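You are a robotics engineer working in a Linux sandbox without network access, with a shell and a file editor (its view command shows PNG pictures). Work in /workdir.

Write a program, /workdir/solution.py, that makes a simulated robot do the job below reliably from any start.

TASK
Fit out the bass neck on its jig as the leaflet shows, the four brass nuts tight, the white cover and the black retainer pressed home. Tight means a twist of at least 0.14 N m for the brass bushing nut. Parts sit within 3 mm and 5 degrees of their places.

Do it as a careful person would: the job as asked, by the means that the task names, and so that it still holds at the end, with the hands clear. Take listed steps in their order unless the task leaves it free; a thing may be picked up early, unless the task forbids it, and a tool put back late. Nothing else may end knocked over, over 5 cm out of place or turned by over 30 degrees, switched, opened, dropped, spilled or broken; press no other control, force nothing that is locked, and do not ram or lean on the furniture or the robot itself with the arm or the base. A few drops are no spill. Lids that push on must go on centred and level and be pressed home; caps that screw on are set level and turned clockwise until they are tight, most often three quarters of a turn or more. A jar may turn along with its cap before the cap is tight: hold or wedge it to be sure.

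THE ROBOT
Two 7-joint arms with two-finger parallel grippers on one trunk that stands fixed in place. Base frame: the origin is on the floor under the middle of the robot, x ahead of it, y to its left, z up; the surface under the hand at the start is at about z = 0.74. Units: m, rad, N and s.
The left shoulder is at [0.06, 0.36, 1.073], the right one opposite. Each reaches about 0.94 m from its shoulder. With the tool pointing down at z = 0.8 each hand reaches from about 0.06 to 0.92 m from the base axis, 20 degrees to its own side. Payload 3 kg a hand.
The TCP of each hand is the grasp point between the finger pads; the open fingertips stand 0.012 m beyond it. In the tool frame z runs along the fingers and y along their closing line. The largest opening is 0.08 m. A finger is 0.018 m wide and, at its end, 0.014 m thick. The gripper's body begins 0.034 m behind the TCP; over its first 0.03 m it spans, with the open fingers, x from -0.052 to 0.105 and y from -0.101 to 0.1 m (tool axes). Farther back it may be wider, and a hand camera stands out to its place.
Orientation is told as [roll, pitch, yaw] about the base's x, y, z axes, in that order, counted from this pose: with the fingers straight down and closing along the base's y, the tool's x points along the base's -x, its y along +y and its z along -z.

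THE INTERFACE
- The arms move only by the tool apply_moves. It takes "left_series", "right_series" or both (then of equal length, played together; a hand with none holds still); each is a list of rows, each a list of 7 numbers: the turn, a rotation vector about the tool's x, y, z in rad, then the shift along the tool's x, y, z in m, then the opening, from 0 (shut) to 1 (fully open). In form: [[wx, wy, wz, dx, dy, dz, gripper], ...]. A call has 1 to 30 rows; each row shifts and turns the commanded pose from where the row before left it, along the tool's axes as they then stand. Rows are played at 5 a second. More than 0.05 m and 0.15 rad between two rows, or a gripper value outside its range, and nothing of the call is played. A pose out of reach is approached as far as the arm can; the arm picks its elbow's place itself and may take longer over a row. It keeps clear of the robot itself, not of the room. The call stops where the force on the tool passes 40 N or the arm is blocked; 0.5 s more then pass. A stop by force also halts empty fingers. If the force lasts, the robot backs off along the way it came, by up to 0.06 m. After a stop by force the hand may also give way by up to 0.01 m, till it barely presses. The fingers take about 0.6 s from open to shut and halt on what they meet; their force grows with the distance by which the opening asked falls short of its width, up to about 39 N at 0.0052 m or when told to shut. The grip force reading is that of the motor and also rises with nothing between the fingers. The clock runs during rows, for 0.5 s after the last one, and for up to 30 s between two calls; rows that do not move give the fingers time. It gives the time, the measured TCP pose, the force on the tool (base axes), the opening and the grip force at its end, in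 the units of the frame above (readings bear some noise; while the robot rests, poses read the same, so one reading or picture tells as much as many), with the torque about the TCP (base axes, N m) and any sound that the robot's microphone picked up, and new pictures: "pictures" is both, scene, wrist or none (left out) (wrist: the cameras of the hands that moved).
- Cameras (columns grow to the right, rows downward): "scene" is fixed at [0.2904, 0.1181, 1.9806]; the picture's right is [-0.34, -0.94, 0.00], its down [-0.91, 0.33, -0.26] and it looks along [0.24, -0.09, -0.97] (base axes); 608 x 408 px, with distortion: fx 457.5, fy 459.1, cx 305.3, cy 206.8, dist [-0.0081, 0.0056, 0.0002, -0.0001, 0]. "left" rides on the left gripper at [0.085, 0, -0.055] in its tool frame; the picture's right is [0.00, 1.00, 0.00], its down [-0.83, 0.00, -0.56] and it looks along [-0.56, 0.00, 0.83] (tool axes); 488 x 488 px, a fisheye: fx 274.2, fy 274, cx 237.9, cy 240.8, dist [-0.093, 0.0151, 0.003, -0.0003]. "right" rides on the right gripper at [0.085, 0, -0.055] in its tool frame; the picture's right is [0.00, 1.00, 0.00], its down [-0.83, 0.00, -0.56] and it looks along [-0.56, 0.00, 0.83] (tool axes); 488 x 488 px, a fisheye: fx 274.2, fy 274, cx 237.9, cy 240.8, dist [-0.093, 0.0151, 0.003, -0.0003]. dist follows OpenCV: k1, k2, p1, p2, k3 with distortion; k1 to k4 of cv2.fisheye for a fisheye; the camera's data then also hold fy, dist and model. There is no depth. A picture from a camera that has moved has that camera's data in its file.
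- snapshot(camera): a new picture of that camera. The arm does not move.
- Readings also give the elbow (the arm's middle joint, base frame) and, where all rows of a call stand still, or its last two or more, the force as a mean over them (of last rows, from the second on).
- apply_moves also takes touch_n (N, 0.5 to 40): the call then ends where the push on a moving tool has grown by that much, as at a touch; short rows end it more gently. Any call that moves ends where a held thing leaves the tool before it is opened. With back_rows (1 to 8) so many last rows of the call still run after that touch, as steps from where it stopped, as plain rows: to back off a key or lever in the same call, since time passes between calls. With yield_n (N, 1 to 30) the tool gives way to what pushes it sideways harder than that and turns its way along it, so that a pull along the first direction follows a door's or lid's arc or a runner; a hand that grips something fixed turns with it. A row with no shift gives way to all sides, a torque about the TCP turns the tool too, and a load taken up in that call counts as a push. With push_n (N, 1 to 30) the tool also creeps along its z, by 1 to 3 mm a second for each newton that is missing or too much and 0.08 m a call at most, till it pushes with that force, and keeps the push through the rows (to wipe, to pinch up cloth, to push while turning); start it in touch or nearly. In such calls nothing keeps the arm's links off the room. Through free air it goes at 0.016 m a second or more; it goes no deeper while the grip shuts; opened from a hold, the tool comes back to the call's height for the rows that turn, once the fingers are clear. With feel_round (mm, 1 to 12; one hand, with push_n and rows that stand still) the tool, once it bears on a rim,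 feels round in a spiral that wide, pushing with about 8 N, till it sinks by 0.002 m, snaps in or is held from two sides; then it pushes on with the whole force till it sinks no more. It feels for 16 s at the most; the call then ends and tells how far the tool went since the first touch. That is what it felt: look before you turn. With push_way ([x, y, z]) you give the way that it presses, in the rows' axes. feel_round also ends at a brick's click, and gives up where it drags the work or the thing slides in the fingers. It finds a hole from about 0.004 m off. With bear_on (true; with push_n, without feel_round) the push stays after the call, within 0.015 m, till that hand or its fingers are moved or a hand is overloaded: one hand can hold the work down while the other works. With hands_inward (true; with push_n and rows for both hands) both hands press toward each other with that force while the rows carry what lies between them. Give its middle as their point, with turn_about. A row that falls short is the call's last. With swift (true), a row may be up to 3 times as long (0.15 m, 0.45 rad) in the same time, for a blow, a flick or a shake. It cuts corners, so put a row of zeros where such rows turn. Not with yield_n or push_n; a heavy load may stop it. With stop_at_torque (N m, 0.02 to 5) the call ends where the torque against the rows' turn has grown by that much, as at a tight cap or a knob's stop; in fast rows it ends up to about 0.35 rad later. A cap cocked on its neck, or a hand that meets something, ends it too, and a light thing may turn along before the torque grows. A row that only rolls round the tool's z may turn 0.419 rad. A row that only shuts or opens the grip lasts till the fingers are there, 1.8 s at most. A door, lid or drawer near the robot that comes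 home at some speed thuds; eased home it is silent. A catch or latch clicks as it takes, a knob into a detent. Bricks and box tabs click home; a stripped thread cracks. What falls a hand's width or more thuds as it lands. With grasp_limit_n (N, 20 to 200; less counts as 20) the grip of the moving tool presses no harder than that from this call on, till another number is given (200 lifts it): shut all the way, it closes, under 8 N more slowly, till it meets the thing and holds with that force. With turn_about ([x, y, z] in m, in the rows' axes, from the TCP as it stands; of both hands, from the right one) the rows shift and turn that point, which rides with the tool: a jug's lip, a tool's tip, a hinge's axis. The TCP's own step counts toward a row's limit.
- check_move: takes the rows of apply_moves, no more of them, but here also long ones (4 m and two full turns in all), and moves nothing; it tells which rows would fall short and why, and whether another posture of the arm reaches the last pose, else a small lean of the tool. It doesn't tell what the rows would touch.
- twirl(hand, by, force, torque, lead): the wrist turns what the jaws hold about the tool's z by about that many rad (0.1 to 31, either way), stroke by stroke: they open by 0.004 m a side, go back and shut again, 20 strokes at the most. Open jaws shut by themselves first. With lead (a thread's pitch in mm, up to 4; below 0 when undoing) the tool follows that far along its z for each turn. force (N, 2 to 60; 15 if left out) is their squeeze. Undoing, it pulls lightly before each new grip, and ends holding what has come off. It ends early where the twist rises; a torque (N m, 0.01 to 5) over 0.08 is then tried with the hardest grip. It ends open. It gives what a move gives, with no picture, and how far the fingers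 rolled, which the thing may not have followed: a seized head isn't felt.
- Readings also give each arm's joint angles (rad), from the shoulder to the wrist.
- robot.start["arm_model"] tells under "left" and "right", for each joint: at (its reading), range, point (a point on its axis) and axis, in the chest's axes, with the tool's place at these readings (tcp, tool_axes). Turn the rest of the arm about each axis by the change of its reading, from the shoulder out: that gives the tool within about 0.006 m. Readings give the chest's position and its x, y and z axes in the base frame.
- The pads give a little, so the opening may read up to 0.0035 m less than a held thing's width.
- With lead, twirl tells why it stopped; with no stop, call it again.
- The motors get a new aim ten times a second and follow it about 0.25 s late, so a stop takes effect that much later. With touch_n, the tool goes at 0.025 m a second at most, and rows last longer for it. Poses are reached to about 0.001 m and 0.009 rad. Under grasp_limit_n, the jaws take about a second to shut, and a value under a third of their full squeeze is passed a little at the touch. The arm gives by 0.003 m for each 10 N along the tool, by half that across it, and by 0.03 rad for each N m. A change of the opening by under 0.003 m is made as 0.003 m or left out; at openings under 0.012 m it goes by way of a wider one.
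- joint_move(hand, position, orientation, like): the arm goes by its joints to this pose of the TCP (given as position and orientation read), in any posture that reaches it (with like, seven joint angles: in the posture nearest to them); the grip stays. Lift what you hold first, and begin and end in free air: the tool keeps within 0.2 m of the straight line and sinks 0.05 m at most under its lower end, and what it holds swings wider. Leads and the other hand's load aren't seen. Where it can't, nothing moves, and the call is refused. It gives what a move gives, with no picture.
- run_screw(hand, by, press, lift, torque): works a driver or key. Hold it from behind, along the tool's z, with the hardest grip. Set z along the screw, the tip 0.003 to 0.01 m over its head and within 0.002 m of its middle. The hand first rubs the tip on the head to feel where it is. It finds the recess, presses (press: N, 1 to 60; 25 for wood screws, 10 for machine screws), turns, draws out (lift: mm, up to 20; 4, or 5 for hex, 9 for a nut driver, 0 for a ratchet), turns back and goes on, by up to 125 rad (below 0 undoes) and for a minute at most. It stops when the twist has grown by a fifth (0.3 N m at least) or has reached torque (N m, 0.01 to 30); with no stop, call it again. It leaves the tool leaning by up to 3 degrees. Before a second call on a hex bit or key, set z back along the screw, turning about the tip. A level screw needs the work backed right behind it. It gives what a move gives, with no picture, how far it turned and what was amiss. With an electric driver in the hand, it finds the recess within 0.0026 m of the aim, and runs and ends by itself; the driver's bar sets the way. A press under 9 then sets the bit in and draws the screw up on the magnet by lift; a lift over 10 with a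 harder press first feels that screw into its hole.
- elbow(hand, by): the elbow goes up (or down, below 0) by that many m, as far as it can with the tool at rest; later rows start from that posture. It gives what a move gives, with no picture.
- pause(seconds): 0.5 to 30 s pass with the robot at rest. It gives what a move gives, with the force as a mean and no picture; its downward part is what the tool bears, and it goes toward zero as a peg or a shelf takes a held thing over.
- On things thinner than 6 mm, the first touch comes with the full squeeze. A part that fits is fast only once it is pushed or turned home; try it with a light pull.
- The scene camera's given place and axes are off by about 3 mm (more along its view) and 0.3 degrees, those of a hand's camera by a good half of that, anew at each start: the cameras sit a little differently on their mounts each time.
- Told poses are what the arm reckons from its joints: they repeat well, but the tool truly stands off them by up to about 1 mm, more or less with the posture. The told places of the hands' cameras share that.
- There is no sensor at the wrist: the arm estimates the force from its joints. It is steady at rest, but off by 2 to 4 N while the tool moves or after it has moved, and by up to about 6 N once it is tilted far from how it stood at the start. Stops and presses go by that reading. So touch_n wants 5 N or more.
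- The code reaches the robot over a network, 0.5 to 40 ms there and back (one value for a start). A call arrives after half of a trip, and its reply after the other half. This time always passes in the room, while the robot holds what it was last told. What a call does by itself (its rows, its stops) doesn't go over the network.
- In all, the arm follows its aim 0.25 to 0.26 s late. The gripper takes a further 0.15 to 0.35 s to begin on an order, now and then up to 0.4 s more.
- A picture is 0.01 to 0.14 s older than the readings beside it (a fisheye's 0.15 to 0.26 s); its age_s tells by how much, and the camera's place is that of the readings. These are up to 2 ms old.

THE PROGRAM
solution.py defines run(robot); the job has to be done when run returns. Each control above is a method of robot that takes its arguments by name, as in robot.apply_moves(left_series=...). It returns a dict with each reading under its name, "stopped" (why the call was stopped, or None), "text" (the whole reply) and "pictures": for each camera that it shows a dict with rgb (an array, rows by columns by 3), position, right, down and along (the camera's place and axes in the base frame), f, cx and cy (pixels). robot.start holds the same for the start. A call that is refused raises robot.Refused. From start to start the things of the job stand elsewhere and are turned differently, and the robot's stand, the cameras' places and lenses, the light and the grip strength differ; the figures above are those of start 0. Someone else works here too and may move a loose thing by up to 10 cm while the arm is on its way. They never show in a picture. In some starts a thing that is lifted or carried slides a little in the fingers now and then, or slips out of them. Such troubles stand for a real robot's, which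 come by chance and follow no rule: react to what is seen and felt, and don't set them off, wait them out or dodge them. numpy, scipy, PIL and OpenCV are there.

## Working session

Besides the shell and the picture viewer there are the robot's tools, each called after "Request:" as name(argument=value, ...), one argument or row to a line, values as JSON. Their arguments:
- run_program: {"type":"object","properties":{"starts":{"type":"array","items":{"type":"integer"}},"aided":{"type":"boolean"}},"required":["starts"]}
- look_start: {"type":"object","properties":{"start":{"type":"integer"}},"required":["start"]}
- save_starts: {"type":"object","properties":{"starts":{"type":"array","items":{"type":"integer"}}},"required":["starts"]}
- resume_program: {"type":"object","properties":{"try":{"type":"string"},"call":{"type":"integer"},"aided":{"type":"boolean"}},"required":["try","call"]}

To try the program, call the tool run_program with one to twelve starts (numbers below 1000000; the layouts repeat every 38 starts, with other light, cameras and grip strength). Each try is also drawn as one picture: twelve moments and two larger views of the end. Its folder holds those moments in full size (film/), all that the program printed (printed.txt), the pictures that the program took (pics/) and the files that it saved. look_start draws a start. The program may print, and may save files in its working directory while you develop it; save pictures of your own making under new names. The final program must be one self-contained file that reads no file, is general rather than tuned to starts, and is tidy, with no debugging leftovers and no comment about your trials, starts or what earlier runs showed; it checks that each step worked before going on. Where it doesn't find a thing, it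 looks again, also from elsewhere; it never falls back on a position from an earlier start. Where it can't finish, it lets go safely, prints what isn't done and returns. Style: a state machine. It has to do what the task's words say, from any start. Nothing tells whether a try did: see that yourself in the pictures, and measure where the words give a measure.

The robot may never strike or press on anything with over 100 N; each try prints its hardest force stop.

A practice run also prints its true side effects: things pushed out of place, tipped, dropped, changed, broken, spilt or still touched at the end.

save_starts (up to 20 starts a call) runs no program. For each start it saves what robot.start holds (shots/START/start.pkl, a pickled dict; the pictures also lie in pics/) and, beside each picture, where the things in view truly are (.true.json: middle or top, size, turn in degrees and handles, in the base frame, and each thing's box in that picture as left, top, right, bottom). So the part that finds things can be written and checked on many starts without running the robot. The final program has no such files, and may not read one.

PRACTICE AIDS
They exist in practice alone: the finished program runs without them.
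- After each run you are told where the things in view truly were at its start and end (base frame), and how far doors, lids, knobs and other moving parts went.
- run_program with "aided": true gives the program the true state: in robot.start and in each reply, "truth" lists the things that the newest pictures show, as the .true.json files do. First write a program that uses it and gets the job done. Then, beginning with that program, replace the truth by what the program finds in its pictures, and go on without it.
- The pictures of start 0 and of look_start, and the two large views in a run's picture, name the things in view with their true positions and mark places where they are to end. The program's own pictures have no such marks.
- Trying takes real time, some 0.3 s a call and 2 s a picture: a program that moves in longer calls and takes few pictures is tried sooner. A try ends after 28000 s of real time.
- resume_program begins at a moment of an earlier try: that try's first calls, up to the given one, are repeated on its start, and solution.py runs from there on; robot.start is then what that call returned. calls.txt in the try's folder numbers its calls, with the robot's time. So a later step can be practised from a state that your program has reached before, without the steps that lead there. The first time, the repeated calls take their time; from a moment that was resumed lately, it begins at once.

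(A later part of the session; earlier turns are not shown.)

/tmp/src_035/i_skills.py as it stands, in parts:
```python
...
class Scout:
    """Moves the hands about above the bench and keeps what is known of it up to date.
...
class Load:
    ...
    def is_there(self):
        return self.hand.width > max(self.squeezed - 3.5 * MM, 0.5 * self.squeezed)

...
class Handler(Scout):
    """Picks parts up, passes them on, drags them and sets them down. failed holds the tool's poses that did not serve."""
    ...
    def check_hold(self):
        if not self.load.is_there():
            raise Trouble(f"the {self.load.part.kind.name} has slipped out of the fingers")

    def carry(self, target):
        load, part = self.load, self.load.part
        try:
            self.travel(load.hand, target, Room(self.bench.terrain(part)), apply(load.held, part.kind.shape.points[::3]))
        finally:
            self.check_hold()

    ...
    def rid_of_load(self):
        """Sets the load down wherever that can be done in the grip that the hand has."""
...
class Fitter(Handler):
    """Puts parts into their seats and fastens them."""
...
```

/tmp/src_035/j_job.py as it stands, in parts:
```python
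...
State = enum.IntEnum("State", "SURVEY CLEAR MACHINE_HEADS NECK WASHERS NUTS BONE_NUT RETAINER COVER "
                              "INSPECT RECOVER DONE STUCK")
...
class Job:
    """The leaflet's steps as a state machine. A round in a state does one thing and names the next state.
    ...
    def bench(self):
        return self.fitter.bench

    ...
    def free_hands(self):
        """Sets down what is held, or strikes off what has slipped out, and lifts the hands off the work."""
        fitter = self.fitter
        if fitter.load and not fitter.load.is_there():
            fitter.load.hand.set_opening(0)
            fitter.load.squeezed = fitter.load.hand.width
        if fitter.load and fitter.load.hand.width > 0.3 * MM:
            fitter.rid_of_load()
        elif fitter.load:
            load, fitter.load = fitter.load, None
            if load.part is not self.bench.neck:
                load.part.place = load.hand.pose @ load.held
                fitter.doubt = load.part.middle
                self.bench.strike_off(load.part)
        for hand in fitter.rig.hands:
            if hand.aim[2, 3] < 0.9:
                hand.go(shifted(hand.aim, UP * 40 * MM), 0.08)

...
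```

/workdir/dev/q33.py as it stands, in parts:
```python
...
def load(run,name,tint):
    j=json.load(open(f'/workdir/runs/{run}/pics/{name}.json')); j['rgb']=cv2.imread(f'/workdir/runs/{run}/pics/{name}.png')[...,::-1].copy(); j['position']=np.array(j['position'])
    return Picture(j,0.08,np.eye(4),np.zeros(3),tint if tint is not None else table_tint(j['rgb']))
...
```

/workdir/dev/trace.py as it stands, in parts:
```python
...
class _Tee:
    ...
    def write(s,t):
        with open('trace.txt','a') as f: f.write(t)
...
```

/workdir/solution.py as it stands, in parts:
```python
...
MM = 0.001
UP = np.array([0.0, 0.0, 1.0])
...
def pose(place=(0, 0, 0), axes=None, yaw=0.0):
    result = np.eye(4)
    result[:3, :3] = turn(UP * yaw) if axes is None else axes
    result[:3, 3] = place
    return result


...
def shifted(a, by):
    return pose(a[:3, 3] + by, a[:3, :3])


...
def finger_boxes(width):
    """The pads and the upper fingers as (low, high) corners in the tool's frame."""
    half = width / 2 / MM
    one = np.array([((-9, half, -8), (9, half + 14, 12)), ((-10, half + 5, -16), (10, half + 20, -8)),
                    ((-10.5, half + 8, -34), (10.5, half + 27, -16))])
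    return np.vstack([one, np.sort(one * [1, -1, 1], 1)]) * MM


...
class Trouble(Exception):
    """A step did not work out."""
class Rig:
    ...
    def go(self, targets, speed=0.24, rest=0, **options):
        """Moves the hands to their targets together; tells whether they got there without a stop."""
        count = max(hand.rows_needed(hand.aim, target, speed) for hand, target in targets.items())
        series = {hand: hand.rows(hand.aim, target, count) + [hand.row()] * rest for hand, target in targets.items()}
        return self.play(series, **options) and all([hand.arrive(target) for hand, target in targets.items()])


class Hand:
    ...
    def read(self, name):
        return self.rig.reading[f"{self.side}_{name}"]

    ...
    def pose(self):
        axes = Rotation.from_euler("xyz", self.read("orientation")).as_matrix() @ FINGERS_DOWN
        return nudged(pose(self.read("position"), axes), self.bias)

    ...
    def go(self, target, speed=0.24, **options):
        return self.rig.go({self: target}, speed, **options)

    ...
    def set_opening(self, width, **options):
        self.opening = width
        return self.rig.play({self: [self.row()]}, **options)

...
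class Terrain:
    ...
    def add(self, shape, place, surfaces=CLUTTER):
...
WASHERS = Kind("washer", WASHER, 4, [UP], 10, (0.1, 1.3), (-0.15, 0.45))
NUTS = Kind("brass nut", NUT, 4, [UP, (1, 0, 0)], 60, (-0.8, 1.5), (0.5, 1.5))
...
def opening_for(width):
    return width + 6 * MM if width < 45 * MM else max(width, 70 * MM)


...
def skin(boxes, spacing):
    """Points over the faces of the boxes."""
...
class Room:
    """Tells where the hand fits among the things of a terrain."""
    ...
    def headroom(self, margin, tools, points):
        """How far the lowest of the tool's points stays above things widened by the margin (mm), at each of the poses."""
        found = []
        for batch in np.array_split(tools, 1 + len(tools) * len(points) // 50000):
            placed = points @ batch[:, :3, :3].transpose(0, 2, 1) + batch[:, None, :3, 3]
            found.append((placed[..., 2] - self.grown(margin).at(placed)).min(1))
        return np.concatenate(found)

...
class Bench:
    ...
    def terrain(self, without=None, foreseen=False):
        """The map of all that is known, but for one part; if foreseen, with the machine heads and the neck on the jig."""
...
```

Request:
run_program(
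  starts=[243,207,208,209,210,211],
)

```text
start 243: the program ran to its end; ended at 1123 s after 639 calls; force stops 0; side effects: none; picture: runs/035_start243/film.png
truly, at the start (base frame, m): machine head middle [0.427, -0.03, 0.767], turned 60.0 degrees; machine head middle [0.459, -0.308, 0.767], turned 149.0 degrees; machine head middle [0.491, -0.115, 0.767], turned -142.0 degrees; machine head middle [0.44, -0.212, 0.767], turned -160.0 degrees; bass neck middle [0.456, 0.392, 0.753], turned -91.0 degrees; headstock washer middle [0.575, -0.077, 0.757], turned -90.0 degrees; headstock washer middle [0.575, -0.129, 0.757], turned -90.0 degrees; headstock washer middle [0.575, -0.181, 0.757], turned -90.0 degrees; headstock washer middle [0.575, -0.233, 0.757], turned -90.0 degrees; bone string nut middle [0.517, -0.313, 0.746], turned -178.0 degrees; brass bushing nut middle [0.785, -0.211, 0.744], turned 115.0 degrees; brass bushing nut middle [0.565, -0.359, 0.744], turned -47.0 degrees; brass bushing nut middle [0.746, -0.004, 0.744], turned 114.0 degrees; brass bushing nut middle [0.51, -0.017, 0.744], turned 145.0 degrees; truss rod cover middle [0.677, -0.21, 0.753], turned 129.0 degrees; round string retainer middle [0.707, 0.157, 0.75], turned 21.0 degrees
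truly, at the end (base frame, m): machine head middle [0.568, 0.106, 0.797], turned 89.0 degrees; machine head middle [0.661, 0.105, 0.797], turned -90.0 degrees; machine head middle [0.568, 0.04, 0.797], turned 90.0 degrees; machine head middle [0.662, 0.04, 0.797], turned -90.0 degrees; bass neck middle [0.615, 0.366, 0.797], turned -90.0 degrees; headstock washer middle [0.591, 0.105, 0.8], turned -22.0 degrees; headstock washer middle [0.639, 0.04, 0.8], turned -41.0 degrees; headstock washer middle [0.639, 0.105, 0.8], turned -27.0 degrees; headstock washer middle [0.591, 0.04, 0.8], turned -38.0 degrees; bone string nut middle [0.615, 0.187, 0.811], turned 90.0 degrees; brass bushing nut middle [0.591, 0.105, 0.804], turned 152.0 degrees; brass bushing nut middle [0.591, 0.04, 0.804], turned -42.0 degrees; brass bushing nut middle [0.639, 0.105, 0.804], turned 154.0 degrees; brass bushing nut middle [0.639, 0.04, 0.804], turned 137.0 degrees; truss rod cover middle [0.615, 0.149, 0.798], turned -90.0 degrees; round string retainer middle [0.615, 0.072, 0.8], turned -69.0 degrees
MACHINE_HEADS: the machine head is not where it was
The neck is fitted out.

start 207: the program ran to its end; ended at 1122 s after 689 calls; force stops 0; side effects: none; picture: runs/035_start207/film.png
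truly, at the start (base frame, m): machine head middle [0.345, -0.424, 0.767], turned 179.0 degrees; machine head middle [0.436, -0.069, 0.767], turned 116.0 degrees; machine head middle [0.383, -0.226, 0.767], turned 178.0 degrees; machine head middle [0.433, -0.398, 0.767], turned -142.0 degrees; bass neck middle [0.376, 0.35, 0.753], turned -88.0 degrees; headstock washer middle [0.525, -0.127, 0.757], turned -90.0 degrees; headstock washer middle [0.525, -0.179, 0.757], turned -90.0 degrees; headstock washer middle [0.525, -0.231, 0.757], turned -90.0 degrees; headstock washer middle [0.525, -0.283, 0.757], turned -90.0 degrees; bone string nut middle [0.617, -0.232, 0.754], turned 83.0 degrees; brass bushing nut middle [0.612, -0.415, 0.744], turned 4.0 degrees; brass bushing nut middle [0.702, -0.192, 0.744], turned 3.0 degrees; brass bushing nut middle [0.492, 0.101, 0.744], turned -38.0 degrees; brass bushing nut middle [0.695, -0.102, 0.744], turned 154.0 degrees; truss rod cover middle [0.673, 0.023, 0.745], turned -34.0 degrees; round string retainer middle [0.417, -0.307, 0.75], turned -63.0 degrees
truly, at the end (base frame, m): machine head middle [0.518, 0.055, 0.797], turned 90.0 degrees; machine head middle [0.612, -0.01, 0.797], turned -91.0 degrees; machine head middle [0.518, -0.01, 0.797], turned 90.0 degrees; machine head middle [0.612, 0.055, 0.797], turned -90.0 degrees; bass neck middle [0.563, 0.316, 0.797], turned -90.0 degrees; headstock washer middle [0.541, 0.055, 0.8], turned -16.0 degrees; headstock washer middle [0.589, -0.01, 0.8], turned -36.0 degrees; headstock washer middle [0.589, 0.054, 0.8], turned -15.0 degrees; headstock washer middle [0.541, -0.011, 0.8], turned -32.0 degrees; bone string nut middle [0.565, 0.137, 0.811],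 turned 90.0 degrees; brass bushing nut middle [0.541, -0.01, 0.804], turned 18.0 degrees; brass bushing nut middle [0.589, 0.055, 0.804], turned 34.0 degrees; brass bushing nut middle [0.541, 0.055, 0.804], turned -147.0 degrees; brass bushing nut middle [0.589, -0.01, 0.804], turned -164.0 degrees; truss rod cover middle [0.565, 0.099, 0.798], turned -91.0 degrees; round string retainer middle [0.565, 0.022, 0.8], turned -46.0 degrees
The neck is fitted out.

start 208: the program ran to its end; ended at 2821 s after 999 calls; force stops 1, the hardest at 44 N; side effects: none; picture: runs/035_start208/film.png
truly, at the start (base frame, m): machine head middle [0.421, -0.236, 0.767], turned 173.0 degrees; machine head middle [0.552, -0.101, 0.767], turned -7.0 degrees; machine head middle [0.467, -0.123, 0.767], turned -60.0 degrees; machine head middle [0.607, -0.337, 0.767], turned -134.0 degrees; bass neck middle [0.482, 0.398, 0.753], turned -91.0 degrees; headstock washer middle [0.656, -0.097, 0.757], turned -82.0 degrees; headstock washer middle [0.664, -0.148, 0.757], turned -82.0 degrees; headstock washer middle [0.671, -0.2, 0.757], turned -82.0 degrees; headstock washer middle [0.678, -0.251, 0.757], turned -82.0 degrees; bone string nut middle [0.673, -0.302, 0.75], turned -151.0 degrees; brass bushing nut middle [0.559, 0.066, 0.744], turned 79.0 degrees; brass bushing nut middle [0.573, 0.163, 0.744], turned 110.0 degrees; brass bushing nut middle [0.554, -0.2, 0.744], turned 159.0 degrees; brass bushing nut middle [0.76, 0.122, 0.744], turned -163.0 degrees; truss rod cover middle [0.473, -0.029, 0.745], turned -174.0 degrees; round string retainer middle [0.719, -0.101, 0.758], turned 101.0 degrees
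truly, at the end (base frame, m): machine head middle [0.634, -0.146, 0.777], turned -58.0 degrees; machine head middle [0.635, -0.051, 0.767], turned 172.0 degrees; machine head middle [0.434, -0.095, 0.767], turned 71.0 degrees; machine head middle [0.593, -0.181, 0.751], turned 131.0 degrees; bass neck middle [0.543, 0.145, 0.769], turned -105.0 degrees; headstock washer middle [0.483, -0.177, 0.769], turned -52.0 degrees; headstock washer middle [0.428, -0.16, 0.769], turned -60.0 degrees; headstock washer middle [0.455, -0.102, 0.77], turned -37.0 degrees; headstock washer middle [0.499, -0.113, 0.77], turned -52.0 degrees; bone string nut middle [0.673, -0.302, 0.75], turned -151.0 degrees; brass bushing nut middle [0.493, 0.081, 0.744], turned 97.0 degrees; brass bushing nut middle [0.555, -0.203, 0.744], turned 154.0 degrees; brass bushing nut middle [0.486, -0.248, 0.744], turned 120.0 degrees; truss rod cover middle [0.473, -0.029, 0.745], turned -174.0 degrees; round string retainer middle [0.719, -0.101, 0.758], turned 101.0 degrees
MACHINE_HEADS: the machine head has slipped out of the fingers
WASHERS: the washer has slipped out of the fingers
WASHERS: a washer is nowhere to be seen
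WASHERS: a washer is nowhere to be seen
WASHERS: no grip serves for the part as it lies
WASHERS: the washer is not where it was
WASHERS: the fingers were stopped short of the washer
WASHERS: the right hand did not get to where it should
WASHERS: a washer is nowhere to be seen
WASHERS: a washer is nowhere to be seen
Not done: washers, nuts, bone nut, retainer, cover

start 209: the program ran to its end; ended at 1504 s after 848 calls; force stops 2, the hardest at 40 N; side effects: none; picture: runs/035_start209/film.png
truly, at the start (base frame, m): machine head middle [0.675, -0.137, 0.767], turned -150.0 degrees; machine head middle [0.784, -0.483, 0.767], turned -72.0 degrees; machine head middle [0.553, -0.319, 0.767], turned 92.0 degrees; machine head middle [0.589, -0.394, 0.767], turned -118.0 degrees; bass neck middle [0.578, 0.232, 0.753], turned -89.0 degrees; headstock washer middle [0.725, -0.227, 0.757], turned -90.0 degrees; headstock washer middle [0.725, -0.279, 0.757], turned -90.0 degrees; headstock washer middle [0.725, -0.331, 0.757], turned -90.0 degrees; headstock washer middle [0.725, -0.383, 0.757], turned -90.0 degrees; bone string nut middle [0.64, -0.309, 0.746], turned 6.0 degrees; brass bushing nut middle [0.665, 0.061, 0.744], turned 134.0 degrees; brass bushing nut middle [0.929, -0.343, 0.744], turned -108.0 degrees; brass bushing nut middle [0.685, -0.478, 0.744], turned -143.0 degrees; brass bushing nut middle [0.593, -0.497, 0.744], turned 163.0 degrees; truss rod cover middle [0.84, -0.179, 0.745], turned -12.0 degrees; round string retainer middle [0.847, -0.087, 0.75], turned -9.0 degrees
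truly, at the end (base frame, m): machine head middle [0.719, -0.045, 0.797], turned 90.0 degrees; machine head middle [0.812, -0.111, 0.797], turned -91.0 degrees; machine head middle [0.812, -0.045, 0.797], turned -90.0 degrees; machine head middle [0.718, -0.11, 0.797], turned 90.0 degrees; bass neck middle [0.765, 0.216, 0.797], turned -90.0 degrees; headstock washer middle [0.79, -0.11, 0.8], turned -55.0 degrees; headstock washer middle [0.742, -0.11, 0.8], turned -53.0 degrees; headstock washer middle [0.742, -0.045, 0.8], turned -40.0 degrees; headstock washer middle [0.789, -0.045, 0.8], turned -54.0 degrees; bone string nut middle [0.765, 0.037, 0.811], turned -90.0 degrees; brass bushing nut middle [0.741, -0.045, 0.804], turned 75.0 degrees; brass bushing nut middle [0.789, -0.045, 0.804], turned -165.0 degrees; brass bushing nut middle [0.789, -0.11, 0.804], turned -122.0 degrees; brass bushing nut middle [0.741, -0.11, 0.804], turned 179.0 degrees; truss rod cover middle [0.766, -0.001, 0.798], turned -90.0 degrees; round string retainer middle [0.766, -0.078, 0.8], turned -126.0 degrees
MACHINE_HEADS: the machine head has slipped out of the fingers
NUTS: the brass nut has slipped out of the fingers
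NUTS: the brass nut has slipped out of the fingers
COVER: the cover is not where it was
The neck is fitted out.

start 210: the program ran to its end; ended at 1306 s after 793 calls; force stops 0; side effects: none; picture: runs/035_start210/film.png
truly, at the start (base frame, m): machine head middle [0.764, -0.113, 0.767], turned -119.0 degrees; machine head middle [0.577, -0.123, 0.767], turned -25.0 degrees; machine head middle [0.543, -0.386, 0.767], turned -165.0 degrees; machine head middle [0.455, -0.298, 0.767], turned -173.0 degrees; bass neck middle [0.462, 0.257, 0.753], turned -90.0 degrees; headstock washer middle [0.625, -0.227, 0.757], turned -90.0 degrees; headstock washer middle [0.625, -0.279, 0.757], turned -90.0 degrees; headstock washer middle [0.625, -0.331, 0.757], turned -90.0 degrees; headstock washer middle [0.625, -0.383, 0.757], turned -90.0 degrees; bone string nut middle [0.501, -0.221, 0.746], turned -49.0 degrees; brass bushing nut middle [0.706, -0.239, 0.752], turned -177.0 degrees; brass bushing nut middle [0.463, -0.457, 0.744], turned -49.0 degrees; brass bushing nut middle [0.629, -0.458, 0.744], turned 75.0 degrees; brass bushing nut middle [0.479, -0.165, 0.744], turned 42.0 degrees; truss rod cover middle [0.739, -0.033, 0.745], turned 118.0 degrees; round string retainer middle [0.671, -0.185, 0.754], turned -29.0 degrees
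truly, at the end (base frame, m): machine head middle [0.712, -0.045, 0.797], turned -90.0 degrees; machine head middle [0.619, -0.045, 0.797], turned 90.0 degrees; machine head middle [0.712, -0.11, 0.797], turned -91.0 degrees; machine head middle [0.618, -0.109, 0.797], turned 89.0 degrees; bass neck middle [0.664, 0.216, 0.797], turned -90.0 degrees; headstock washer middle [0.689, -0.11, 0.8], turned -56.0 degrees; headstock washer middle [0.641, -0.11, 0.8], turned -41.0 degrees; headstock washer middle [0.641, -0.045, 0.8], turned -39.0 degrees; headstock washer middle [0.689, -0.045, 0.8], turned -30.0 degrees; bone string nut middle [0.665, 0.037, 0.811], turned -90.0 degrees; brass bushing nut middle [0.641, -0.045, 0.804], turned -164.0 degrees; brass bushing nut middle [0.689, -0.045, 0.804], turned -42.0 degrees; brass bushing nut middle [0.641, -0.11, 0.804], turned 75.0 degrees; brass bushing nut middle [0.689, -0.11, 0.804], turned 1.0 degrees; truss rod cover middle [0.665, -0.001, 0.798], turned -90.0 degrees; round string retainer middle [0.665, -0.078, 0.8], turned -41.0 degrees
The neck is fitted out.

start 211: the program ran to its end; ended at 1190 s after 712 calls; force stops 0; side effects: none; picture: runs/035_start211/film.png
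truly, at the start (base frame, m): machine head middle [0.441, -0.104, 0.767], turned -92.0 degrees; machine head middle [0.44, -0.196, 0.767], turned 126.0 degrees; machine head middle [0.441, -0.289, 0.767], turned 151.0 degrees; machine head middle [0.488, -0.381, 0.767], turned -82.0 degrees; bass neck middle [0.447, 0.349, 0.753], turned -91.0 degrees; headstock washer middle [0.575, -0.077, 0.757], turned -90.0 degrees; headstock washer middle [0.575, -0.129, 0.757], turned -90.0 degrees; headstock washer middle [0.575, -0.181, 0.757], turned -90.0 degrees; headstock washer middle [0.575, -0.233, 0.757], turned -90.0 degrees; bone string nut middle [0.739, -0.047, 0.746], turned -68.0 degrees; brass bushing nut middle [0.52, 0.105, 0.744], turned 1.0 degrees; brass bushing nut middle [0.537, 0.223, 0.744], turned -107.0 degrees; brass bushing nut middle [0.749, 0.009, 0.744], turned -10.0 degrees; brass bushing nut middle [0.506, -0.063, 0.744], turned 93.0 degrees; truss rod cover middle [0.885, -0.175, 0.745], turned 143.0 degrees; round string retainer middle [0.664, -0.262, 0.758], turned 28.0 degrees
truly, at the end (base frame, m): machine head middle [0.662, 0.04, 0.797], turned -90.0 degrees; machine head middle [0.569, 0.04, 0.797], turned 90.0 degrees; machine head middle [0.568, 0.106, 0.797], turned 89.0 degrees; machine head middle [0.662, 0.104, 0.797], turned -92.0 degrees; bass neck middle [0.614, 0.366, 0.797], turned -90.0 degrees; headstock washer middle [0.639, 0.04, 0.8], turned -43.0 degrees; headstock washer middle [0.591, 0.105, 0.8], turned -33.0 degrees; headstock washer middle [0.639, 0.105, 0.8], turned -17.0 degrees; headstock washer middle [0.591, 0.04, 0.8], turned -34.0 degrees; bone string nut middle [0.615, 0.187, 0.811], turned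 -89.0 degrees; brass bushing nut middle [0.639, 0.105, 0.804], turned -35.0 degrees; brass bushing nut middle [0.591, 0.04, 0.804], turned -49.0 degrees; brass bushing nut middle [0.591, 0.105, 0.804], turned 26.0 degrees; brass bushing nut middle [0.639, 0.04, 0.804], turned 71.0 degrees; truss rod cover middle [0.615, 0.149, 0.798], turned -90.0 degrees; round string retainer middle [0.615, 0.072, 0.8], turned 59.0 degrees
The neck is fitted out.
```

View /workdir/runs/035_start208/film.png

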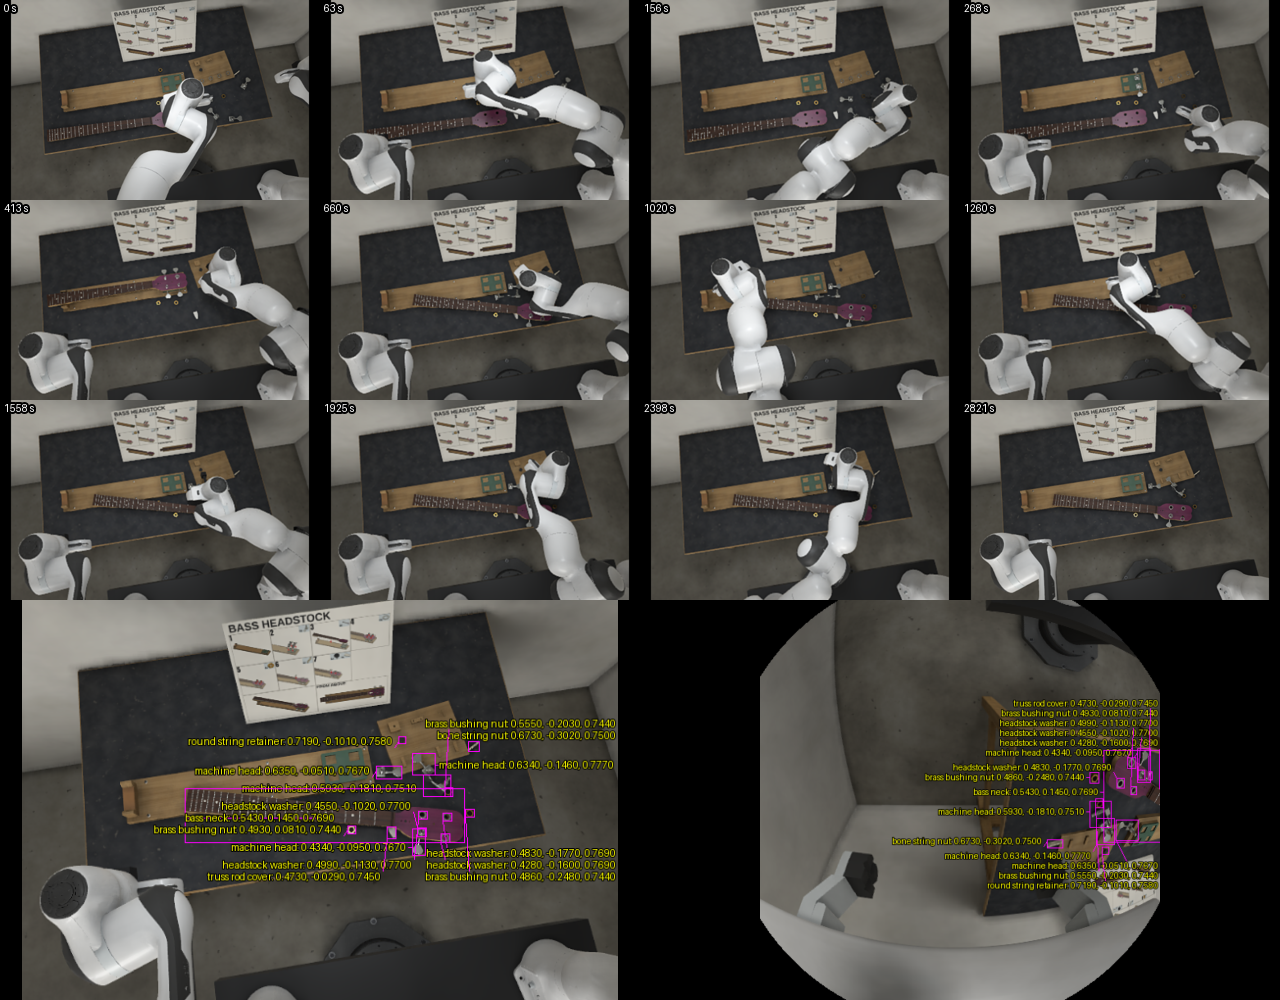

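```bash
cd /workdir; python3 - <<'E'
import glob,re,json
import numpy as np
from PIL import Image, ImageDraw
R='runs/035_start208'
fs=sorted(glob.glob(R+'/pics/*.json'), key=lambda f:int(re.findall(r'(\d+)_\w+\.json',f)[0]))
print(len(fs))
out=[]
for i,f in enumerate(fs):
    j=json.load(open(f)); p=np.array(j['position']); a=np.array(j['along']); q=p+a*(0.745-p[2])/a[2]
    out.append(f"{f.split('/')[-1][:-5].replace('_right','r').replace('_left','l')}:{q[0]:.2f},{q[1]:.2f},{p[2]:.2f}")
print(' '.join(out[45:]))
E
grep -v "apply_moves$" runs/035_start208/calls.txt | head -20
```

```text
429
156r:0.70,0.13,0.89 159r:0.49,-0.07,0.87 165r:0.62,0.10,0.90 173r:0.62,0.10,0.90 175r:0.64,0.07,0.94 177r:0.68,0.10,0.94 179r:0.69,0.06,0.94 184r:0.48,0.11,0.89 193r:0.67,0.13,0.99 195r:0.67,0.13,0.99 197r:0.67,0.13,0.99 199r:0.67,0.13,0.99 202r:0.67,0.13,0.99 209r:0.67,0.13,0.99 211r:0.67,0.10,0.94 213r:0.69,0.06,0.94 215r:0.66,-0.10,0.86 222r:0.70,0.08,0.90 234r:0.70,0.08,0.90 237r:0.66,-0.15,0.86 243r:0.65,0.07,0.91 252r:0.65,0.07,0.91 255r:0.68,-0.25,0.86 261r:0.70,0.14,0.90 270r:0.70,0.14,0.90 273r:0.67,-0.20,0.86 279r:0.64,0.13,0.91 297r:0.45,-0.10,0.91 299r:0.46,-0.08,0.92 301r:0.47,-0.11,0.92 304r:0.65,0.11,0.95 307r:0.63,0.11,0.95 309r:0.64,0.12,0.91 311r:0.58,-0.06,0.87 313r:0.58,-0.05,0.87 316r:0.64,0.13,0.94 318r:0.69,0.11,0.94 320r:0.69,0.17,0.91 322r:0.58,-0.05,0.95 324r:0.57,-0.06,0.95 326r:0.58,-0.06,0.95 329r:0.72,-0.10,0.89 331r:0.72,-0.10,0.90 333r:0.57,-0.06,0.87 335r:0.57,-0.06,0.87 337r:0.63,-0.03,0.87 340r:0.63,-0.02,0.89 342r:0.53,-0.08,0.95 344r:0.54,-0.07,0.95 346r:0.54,-0.08,0.95 348r:0.59,0.06,0.87 350r:0.60,0.06,0.87 353r:0.63,-0.15,0.90 355r:0.63,-0.16,0.89 357r:0.59,0.06,0.87 359r:0.60,0.06,0.89 361r:0.49,0.08,0.89 363r:0.49,0.08,0.88 366r:0.59,0.02,0.87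 368r:0.59,0.02,0.89 370r:0.76,-0.07,0.95 372r:0.77,-0.07,0.95 374r:0.77,-0.08,0.95 376r:0.59,0.02,0.87 378r:0.59,0.02,0.89 381r:0.53,0.15,0.95 383r:0.54,0.16,0.95 385r:0.54,0.15,0.95 387r:0.54,-0.31,0.95 389r:0.54,-0.30,0.95 391r:0.53,-0.31,0.95 393r:0.65,-0.20,0.90 396r:0.67,-0.20,0.90 398r:0.59,0.02,0.87 400r:0.59,0.02,0.92 403l:0.77,0.15,0.95 405l:0.76,0.15,0.95 407l:0.77,0.16,0.95 411r:0.77,-0.30,0.95 413r:0.76,-0.30,0.95 415r:0.77,-0.31,0.95 418l:0.54,0.37,0.95 420l:0.53,0.37,0.95 422l:0.54,0.38,0.95 425l:0.77,0.38,0.95 427l:0.77,0.37,0.95 429l:0.76,0.37,0.95 431l:0.53,0.59,0.95 433l:0.54,0.59,0.95 435l:0.54,0.60,0.95 437l:0.77,0.60,0.95 439l:0.77,0.59,0.95 441l:0.76,0.59,0.95 443l:0.64,0.42,0.94 446l:0.70,0.42,0.94 449l:0.64,0.10,0.95 451l:0.65,0.11,0.95 453l:0.63,0.11,0.95 455l:0.57,0.16,0.88 457l:0.57,0.16,0.87 460l:0.57,0.16,0.88 462l:0.57,0.16,0.88 464l:0.49,0.08,0.89 466l:0.49,0.08,0.88 468l:0.57,0.16,0.88 470l:0.57,0.16,0.88 472l:0.64,0.10,0.94 474l:0.69,0.10,0.94 476l:0.68,0.14,0.94 478l:0.67,0.45,0.95 480l:0.67,0.44,0.95 483l:0.66,0.44,0.95 485l:0.76,0.37,0.95 487l:0.77,0.37,0.95 489l:0.77,0.38,0.95 491l:0.54,0.38,0.95 493l:0.54,0.37,0.95 495l:0.53,0.37,0.95 497l:0.76,0.59,0.95 499l:0.77,0.59,0.95 501l:0.76,0.60,0.95 504l:0.54,0.60,0.95 506l:0.54,0.59,0.95 508l:0.53,0.59,0.95 510l:0.66,0.63,0.97 512l:0.70,0.67,0.95 514l:0.77,0.15,0.95 516l:0.76,0.15,0.95 518l:0.77,0.16,0.95 520l:0.54,0.16,0.95 523l:0.53,0.14,0.95 525l:0.53,0.15,0.95 527l:0.57,0.16,0.87 529l:0.57,0.17,0.87 531l:0.57,0.16,0.87 533l:0.57,0.16,0.89 535l:0.76,-0.08,0.97 537l:0.77,-0.09,0.91 539l:0.78,-0.08,0.91 541l:0.54,-0.08,0.95 543l:0.53,-0.08,0.95 546l:0.55,-0.07,0.91 548l:0.58,0.05,0.87 550l:0.58,0.06,0.87 553r:0.77,-0.30,0.95 555r:0.76,-0.30,0.95 557r:0.77,-0.31,0.95 559r:0.54,-0.31,0.95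 561r:0.54,-0.30,0.95 563r:0.53,-0.31,0.95 566r:0.63,0.11,0.95 569r:0.65,0.11,0.95 571r:0.64,0.12,0.91 573r:0.72,0.10,0.87 575r:0.72,0.08,0.96 577r:0.63,-0.02,0.87 579r:0.64,-0.02,0.89 581r:0.50,-0.04,0.88 583r:0.51,-0.04,0.88 585r:0.58,-0.06,0.87 587r:0.58,-0.05,0.87 590r:0.72,0.02,0.91 592r:0.72,0.04,0.87 594r:0.58,0.06,0.89 596r:0.58,0.06,0.87 598r:0.64,0.13,0.94 600r:0.69,0.10,0.94 602r:0.69,0.17,0.91 604r:0.59,0.07,0.95 606r:0.57,0.06,0.95 608r:0.59,0.06,0.95 610r:0.63,-0.02,0.86 613r:0.63,-0.02,0.90 615r:0.49,0.08,0.89 617r:0.49,0.08,0.88 619r:0.57,0.17,0.87 621r:0.57,0.17,0.87 623r:0.53,0.16,0.95 625r:0.54,0.16,0.95 627r:0.53,0.15,0.95 629r:0.57,0.17,0.88 631r:0.57,0.16,0.88 633r:0.59,0.05,0.87 635r:0.59,0.05,0.89 639r:0.58,0.05,0.95 641r:0.60,0.06,0.95 643r:0.60,0.05,0.95 645r:0.59,-0.04,0.87 647r:0.59,-0.05,0.87 649r:0.64,0.13,0.94 651r:0.69,0.17,0.91 653r:0.69,0.10,0.94 655r:0.58,-0.06,0.85 658r:0.59,-0.04,0.95 660r:0.58,-0.04,0.95 662r:0.59,-0.05,0.95 664r:0.57,0.16,0.88 667r:0.57,0.16,0.88 670r:0.57,-0.08,0.87 672r:0.57,-0.08,0.87 674r:0.57,0.17,0.89 676r:0.57,0.17,0.88 678r:0.57,0.17,0.88 680r:0.57,0.17,0.89 682r:0.64,0.13,0.94 684r:0.69,0.17,0.91 686r:0.69,0.10,0.94 688r:0.58,-0.08,0.95 690r:0.57,-0.07,0.95 692r:0.56,-0.08,0.95 694r:0.59,-0.10,0.88 697r:0.59,-0.10,0.88 699r:0.54,0.08,0.87 701r:0.54,0.08,0.87 703r:0.65,-0.02,0.89 705r:0.65,-0.02,0.92 707r:0.56,-0.15,0.87 709r:0.56,-0.15,0.87 711r:0.53,-0.07,0.95 713r:0.54,-0.08,0.95 715r:0.53,-0.08,0.95 717r:0.58,-0.13,0.87 719r:0.58,-0.13,0.87 721r:0.58,-0.13,0.87 723r:0.58,-0.13,0.87 726r:0.55,0.09,0.87 728r:0.54,0.09,0.87 730r:0.77,-0.07,0.95 732r:0.76,-0.07,0.95 734r:0.77,-0.08,0.95 736r:0.60,-0.18,0.87 738r:0.60,-0.19,0.87 740r:0.60,-0.19,0.87 742r:0.59,-0.18,0.87 744r:0.54,-0.31,0.95 746r:0.53,-0.30,0.95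 748r:0.53,-0.31,0.95 750r:0.59,-0.19,0.87 752r:0.59,-0.19,0.87 754r:0.54,0.16,0.95 756r:0.53,0.15,0.95 758r:0.54,0.15,0.95 761r:0.57,0.17,0.88 763r:0.57,0.17,0.88 765r:0.77,-0.30,0.95 767r:0.77,-0.31,0.95 769r:0.76,-0.31,0.95 771r:0.59,-0.19,0.87 773r:0.58,-0.19,0.87 775r:0.57,-0.19,0.85 779r:0.58,-0.18,0.95 781r:0.57,-0.18,0.95 783r:0.58,-0.19,0.95 785r:0.60,-0.16,0.87 787r:0.61,-0.16,0.87 789r:0.64,0.13,0.94 791r:0.69,0.17,0.91 793r:0.69,0.10,0.94 797r:0.61,-0.15,0.95 799r:0.59,-0.15,0.95 801r:0.61,-0.17,0.95 804r:0.59,-0.17,0.89 806r:0.59,-0.17,0.88 808r:0.64,0.13,0.94 810r:0.69,0.17,0.91 812r:0.69,0.10,0.94 814r:0.61,-0.16,0.95 816r:0.60,-0.15,0.95 818r:0.59,-0.16,0.95 820r:0.53,-0.08,0.95 822r:0.54,-0.07,0.95 824r:0.54,-0.08,0.95 826r:0.60,-0.19,0.89 828r:0.60,-0.19,0.85 830r:0.56,-0.18,0.87 832r:0.56,-0.18,0.87 835r:0.65,-0.02,0.89 837r:0.65,-0.02,0.92 839r:0.54,-0.31,0.95 841r:0.53,-0.30,0.95 843r:0.54,-0.31,0.95 847r:0.77,-0.08,0.95 849r:0.76,-0.07,0.95 851r:0.76,-0.08,0.95 853r:0.64,-0.03,0.88 855r:0.64,-0.03,0.89 857r:0.56,-0.18,0.87 859r:0.56,-0.18,0.87 862r:0.64,-0.04,0.88 864r:0.64,-0.04,0.89 866r:0.56,-0.18,0.87 868r:0.56,-0.18,0.87 870r:0.77,-0.30,0.95 872r:0.77,-0.31,0.95 874r:0.76,-0.31,0.95 876r:0.53,0.15,0.95 878r:0.54,0.16,0.95 880r:0.54,0.15,0.95 882r:0.59,0.25,0.89 884r:0.59,0.25,0.85 886r:0.57,0.17,0.88 888r:0.57,0.16,0.89 891l:0.77,0.15,0.95 893l:0.76,0.15,0.95 896l:0.77,0.16,0.95 898l:0.54,0.38,0.95 900l:0.54,0.37,0.95 902l:0.53,0.37,0.95 904l:0.76,0.37,0.95 906l:0.77,0.37,0.95 908l:0.77,0.38,0.95 910l:0.54,0.60,0.95 912l:0.54,0.59,0.95 914l:0.53,0.59,0.95 916l:0.59,0.25,0.87 918l:0.59,0.25,0.87 920l:0.77,0.60,0.95 922l:0.76,0.59,0.95 924l:0.77,0.61,0.91 927l:0.61,-0.16,0.95 929l:0.60,-0.17,0.95 931l:0.59,-0.16,0.95 933l:0.63,-0.03,0.92 935l:0.63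,-0.02,0.92 937l:0.72,-0.10,0.89 940l:0.72,-0.10,0.85 942l:0.69,0.10,0.94 944l:0.64,0.10,0.94 946l:0.68,0.14,0.94 950r:0.73,-0.10,0.95 952r:0.71,-0.10,0.95 954r:0.73,-0.11,0.95 956r:0.72,-0.10,0.95 958r:0.72,-0.11,0.89 960r:0.58,-0.20,0.88 962r:0.58,-0.20,0.88 964r:0.63,-0.02,0.88 966r:0.63,-0.02,0.89 969r:0.76,-0.08,0.95 971r:0.77,-0.07,0.95 973r:0.77,-0.08,0.95 975r:0.54,-0.08,0.95 977r:0.54,-0.07,0.95 979r:0.53,-0.08,0.95 981r:0.58,-0.21,0.87 983r:0.57,-0.21,0.87 985r:0.77,-0.30,0.95 987r:0.76,-0.30,0.96 989r:0.77,-0.31,0.95 991r:0.57,-0.21,0.87 993r:0.58,-0.21,0.87 996l:0.77,0.14,0.95 998l:0.76,0.15,0.95 1000l:0.77,0.16,0.95 1003l:0.53,-0.31,0.97 1006l:0.55,-0.31,0.91 1008l:0.54,-0.32,0.91 1010l:0.54,0.15,0.95 1012l:0.53,0.15,0.95 1015l:0.54,0.16,0.95 1017l:0.77,0.38,0.95 1019l:0.77,0.37,0.95 1021l:0.76,0.37,0.95 1023l:0.62,0.35,0.91 1025l:0.63,0.36,0.94 1027l:0.57,0.16,0.89 1029l:0.57,0.16,0.88 1031l:0.53,0.37,0.95 1033l:0.54,0.37,0.95 1035l:0.54,0.38,0.95 1037l:0.54,0.20,0.87 1039l:0.54,0.21,0.87 1041l:0.77,0.59,0.95 1043l:0.76,0.59,0.95 1045l:0.77,0.60,0.95 1047l:0.66,0.49,0.94 1049l:0.66,0.43,0.94 1051l:0.54,0.59,0.95 1053l:0.54,0.60,0.95 1055l:0.53,0.59,0.95 1057l:0.65,0.63,0.96 1059l:0.70,0.67,0.95 1062l:0.62,0.67,0.96 1064l:0.61,0.65,0.91
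178 376.3 s joint_move
784 2080.3 s joint_move
884 2426.6 s joint_move
```

```bash
cd /workdir; python3 - <<'E'
from PIL import Image, ImageDraw
ns=[279,297,299,304]
im=Image.new('RGB',(4*400,400))
for i,n in enumerate(ns):
    p=Image.open(f'runs/035_start208/pics/{n}_right.png').convert('RGB').crop((44,44,444,444))
    ImageDraw.Draw(p).text((4,4),str(n),fill=(255,255,0)); im.paste(p,(400*i,0))
im.save('/tmp/w208.png')
p='src/j_job.py'; s=open(p).read()
old='''        if fitter.load and not fitter.load.is_there():
            fitter.load.hand.set_opening(0)
            fitter.load.squeezed = fitter.load.hand.width
        if fitter.load and fitter.load.hand.width > 0.3 * MM:
            fitter.rid_of_load()
'''
new='''        if fitter.load and fitter.still_holds():
            fitter.rid_of_load()
'''
assert old in s; open(p,'w').write(s.replace(old,new))
p='src/i_skills.py'; s=open(p).read()
old='''    def carry(self, target):
'''
new='''    def still_holds(self):
        """Whether the load is between the fingers, even if it has slipped. Where they may catch a post, they let go."""
        load, hand = self.load, self.load.hand
        if not load.is_there():
            room = Room(self.bench.terrain(load.part))
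            if room.headroom(2, hand.pose[None], skin(finger_boxes(0), 3 * MM))[0] < 0:
                hand.set_opening(opening_for(load.width))
                return False
            hand.set_opening(0)
            load.squeezed = hand.width
        return hand.width > 0.3 * MM

    def carry(self, target):
'''
assert s.count(old)==1; open(p,'w').write(s.replace(old,new))
E
cat > dev/drop.py <<'E'


# ================= dev: lose the first washer and the first nut at their posts; bounded in real time =================
import time
_T0, _dropped, _insert, _step, _holds = time.time(), set(), Fitter.insert, Job.step, Handler.still_holds
def _drop(self, seat, goal, attempt):
    done = _insert(self, seat, goal, attempt)
    if done and seat.kind in (WASHERS, NUTS) and seat.kind not in _dropped:
        _dropped.add(seat.kind); hand = self.load.hand; was = hand.opening
        hand.set_opening(28 * MM); hand.go(shifted(hand.aim, UP * (4 if seat.kind is WASHERS else 8) * MM), 0.03); hand.set_opening(was)
        print("test drop of", seat.kind.name, "width", hand.width, "real", round(time.time() - _T0)); self.check_hold()
    return done
def _said(self):
    there = self.load.is_there(); held = _holds(self); print("still_holds", there, held, self.load.hand.width); return held
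def _capped(self):
    _step(self)
    if time.time() - _T0 > 1020 and self.state is not State.DONE: print("cap"); self.state = State.STUCK
_look = Scout.search_near
def _near(self, spot):
    if time.time() - _T0 > 1020: raise Trouble("cap")
    _look(self, spot)
Fitter.insert, Job.step, Handler.still_holds, Scout.search_near = _drop, _capped, _said, _near
E
awk 'length>125 {print FILENAME": "FNR}' src/*.py; dev/build.sh; cp solution.py /tmp/solution_036_final.py; cat /tmp/solution_036_final.py dev/drop.py > solution.py; python3 -c "import solution; print('ok')"
```

```text
2639 solution.py
ok
```

View /tmp/w208.png

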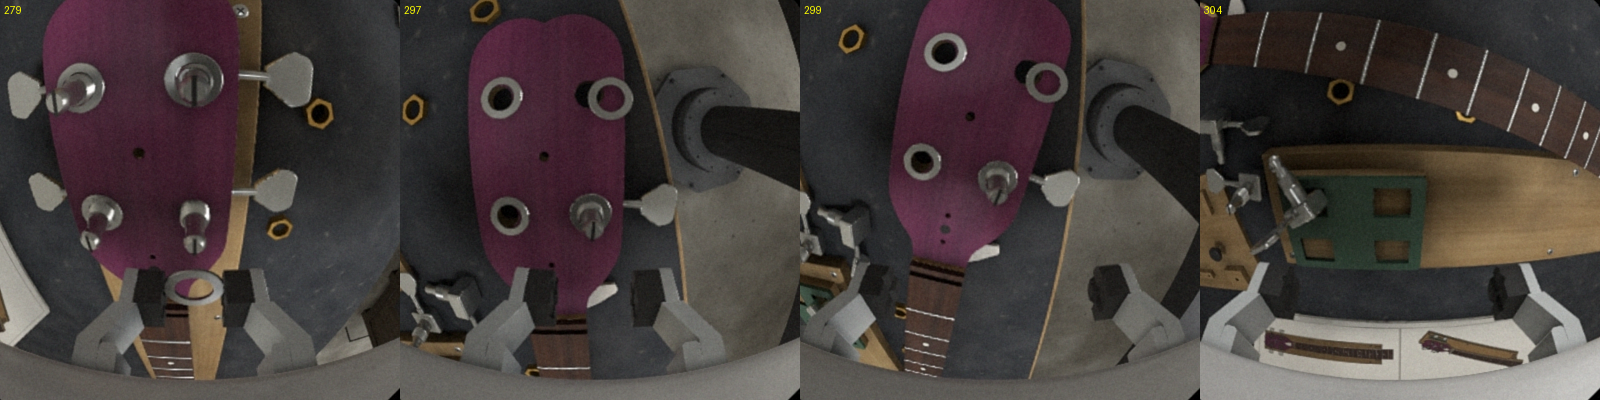

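```bash
cd /workdir; cat dev/drop.py; cat dev/build.sh; diff /tmp/solution_035.py /tmp/solution_036_final.py
```

```text
# ================= dev: lose the first washer and the first nut at their posts; bounded in real time =================
import time
_T0, _dropped, _insert, _step, _holds = time.time(), set(), Fitter.insert, Job.step, Handler.still_holds
def _drop(self, seat, goal, attempt):
    done = _insert(self, seat, goal, attempt)
    if done and seat.kind in (WASHERS, NUTS) and seat.kind not in _dropped:
        _dropped.add(seat.kind); hand = self.load.hand; was = hand.opening
        hand.set_opening(28 * MM); hand.go(shifted(hand.aim, UP * (4 if seat.kind is WASHERS else 8) * MM), 0.03); hand.set_opening(was)
        print("test drop of", seat.kind.name, "width", hand.width, "real", round(time.time() - _T0)); self.check_hold()
    return done
def _said(self):
    there = self.load.is_there(); held = _holds(self); print("still_holds", there, held, self.load.hand.width); return held
def _capped(self):
    _step(self)
    if time.time() - _T0 > 1020 and self.state is not State.DONE: print("cap"); self.state = State.STUCK
_look = Scout.search_near
def _near(self, spot):
    if time.time() - _T0 > 1020: raise Trouble("cap")
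    _look(self, spot)
Fitter.insert, Job.step, Handler.still_holds, Scout.search_near = _drop, _capped, _said, _near
#!/bin/bash
# build.sh [dev files...] -> solution.py
cd /workdir; cat src/*.py > solution.py
if [ $# -gt 0 ]; then cat dev/harness.py >> solution.py; for f in "$@"; do cat dev/$f >> solution.py; done; fi
python3 -m py_compile solution.py && wc -l solution.py
2104a2105,2116
>     def still_holds(self):
>         """Whether the load is between the fingers, even if it has slipped. Where they may catch a post, they let go."""
>         load, hand = self.load, self.load.hand
>         if not load.is_there():
>             room = Room(self.bench.terrain(load.part))
>             if room.headroom(2, hand.pose[None], skin(finger_boxes(0), 3 * MM))[0] < 0:
>                 hand.set_opening(opening_for(load.width))
>                 return False
>             hand.set_opening(0)
>             load.squeezed = hand.width
>         return hand.width > 0.3 * MM
> 
2595,2598c2607
<         if fitter.load and not fitter.load.is_there():
<             fitter.load.hand.set_opening(0)
<             fitter.load.squeezed = fitter.load.hand.width
<         if fitter.load and fitter.load.hand.width > 0.3 * MM:
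---
>         if fitter.load and fitter.still_holds():
```

```bash
cd /workdir; cp solution.py /tmp/solution_dev.py; cmp <(cat /tmp/solution_036_final.py dev/drop.py) solution.py && echo same
```

```text
same
```

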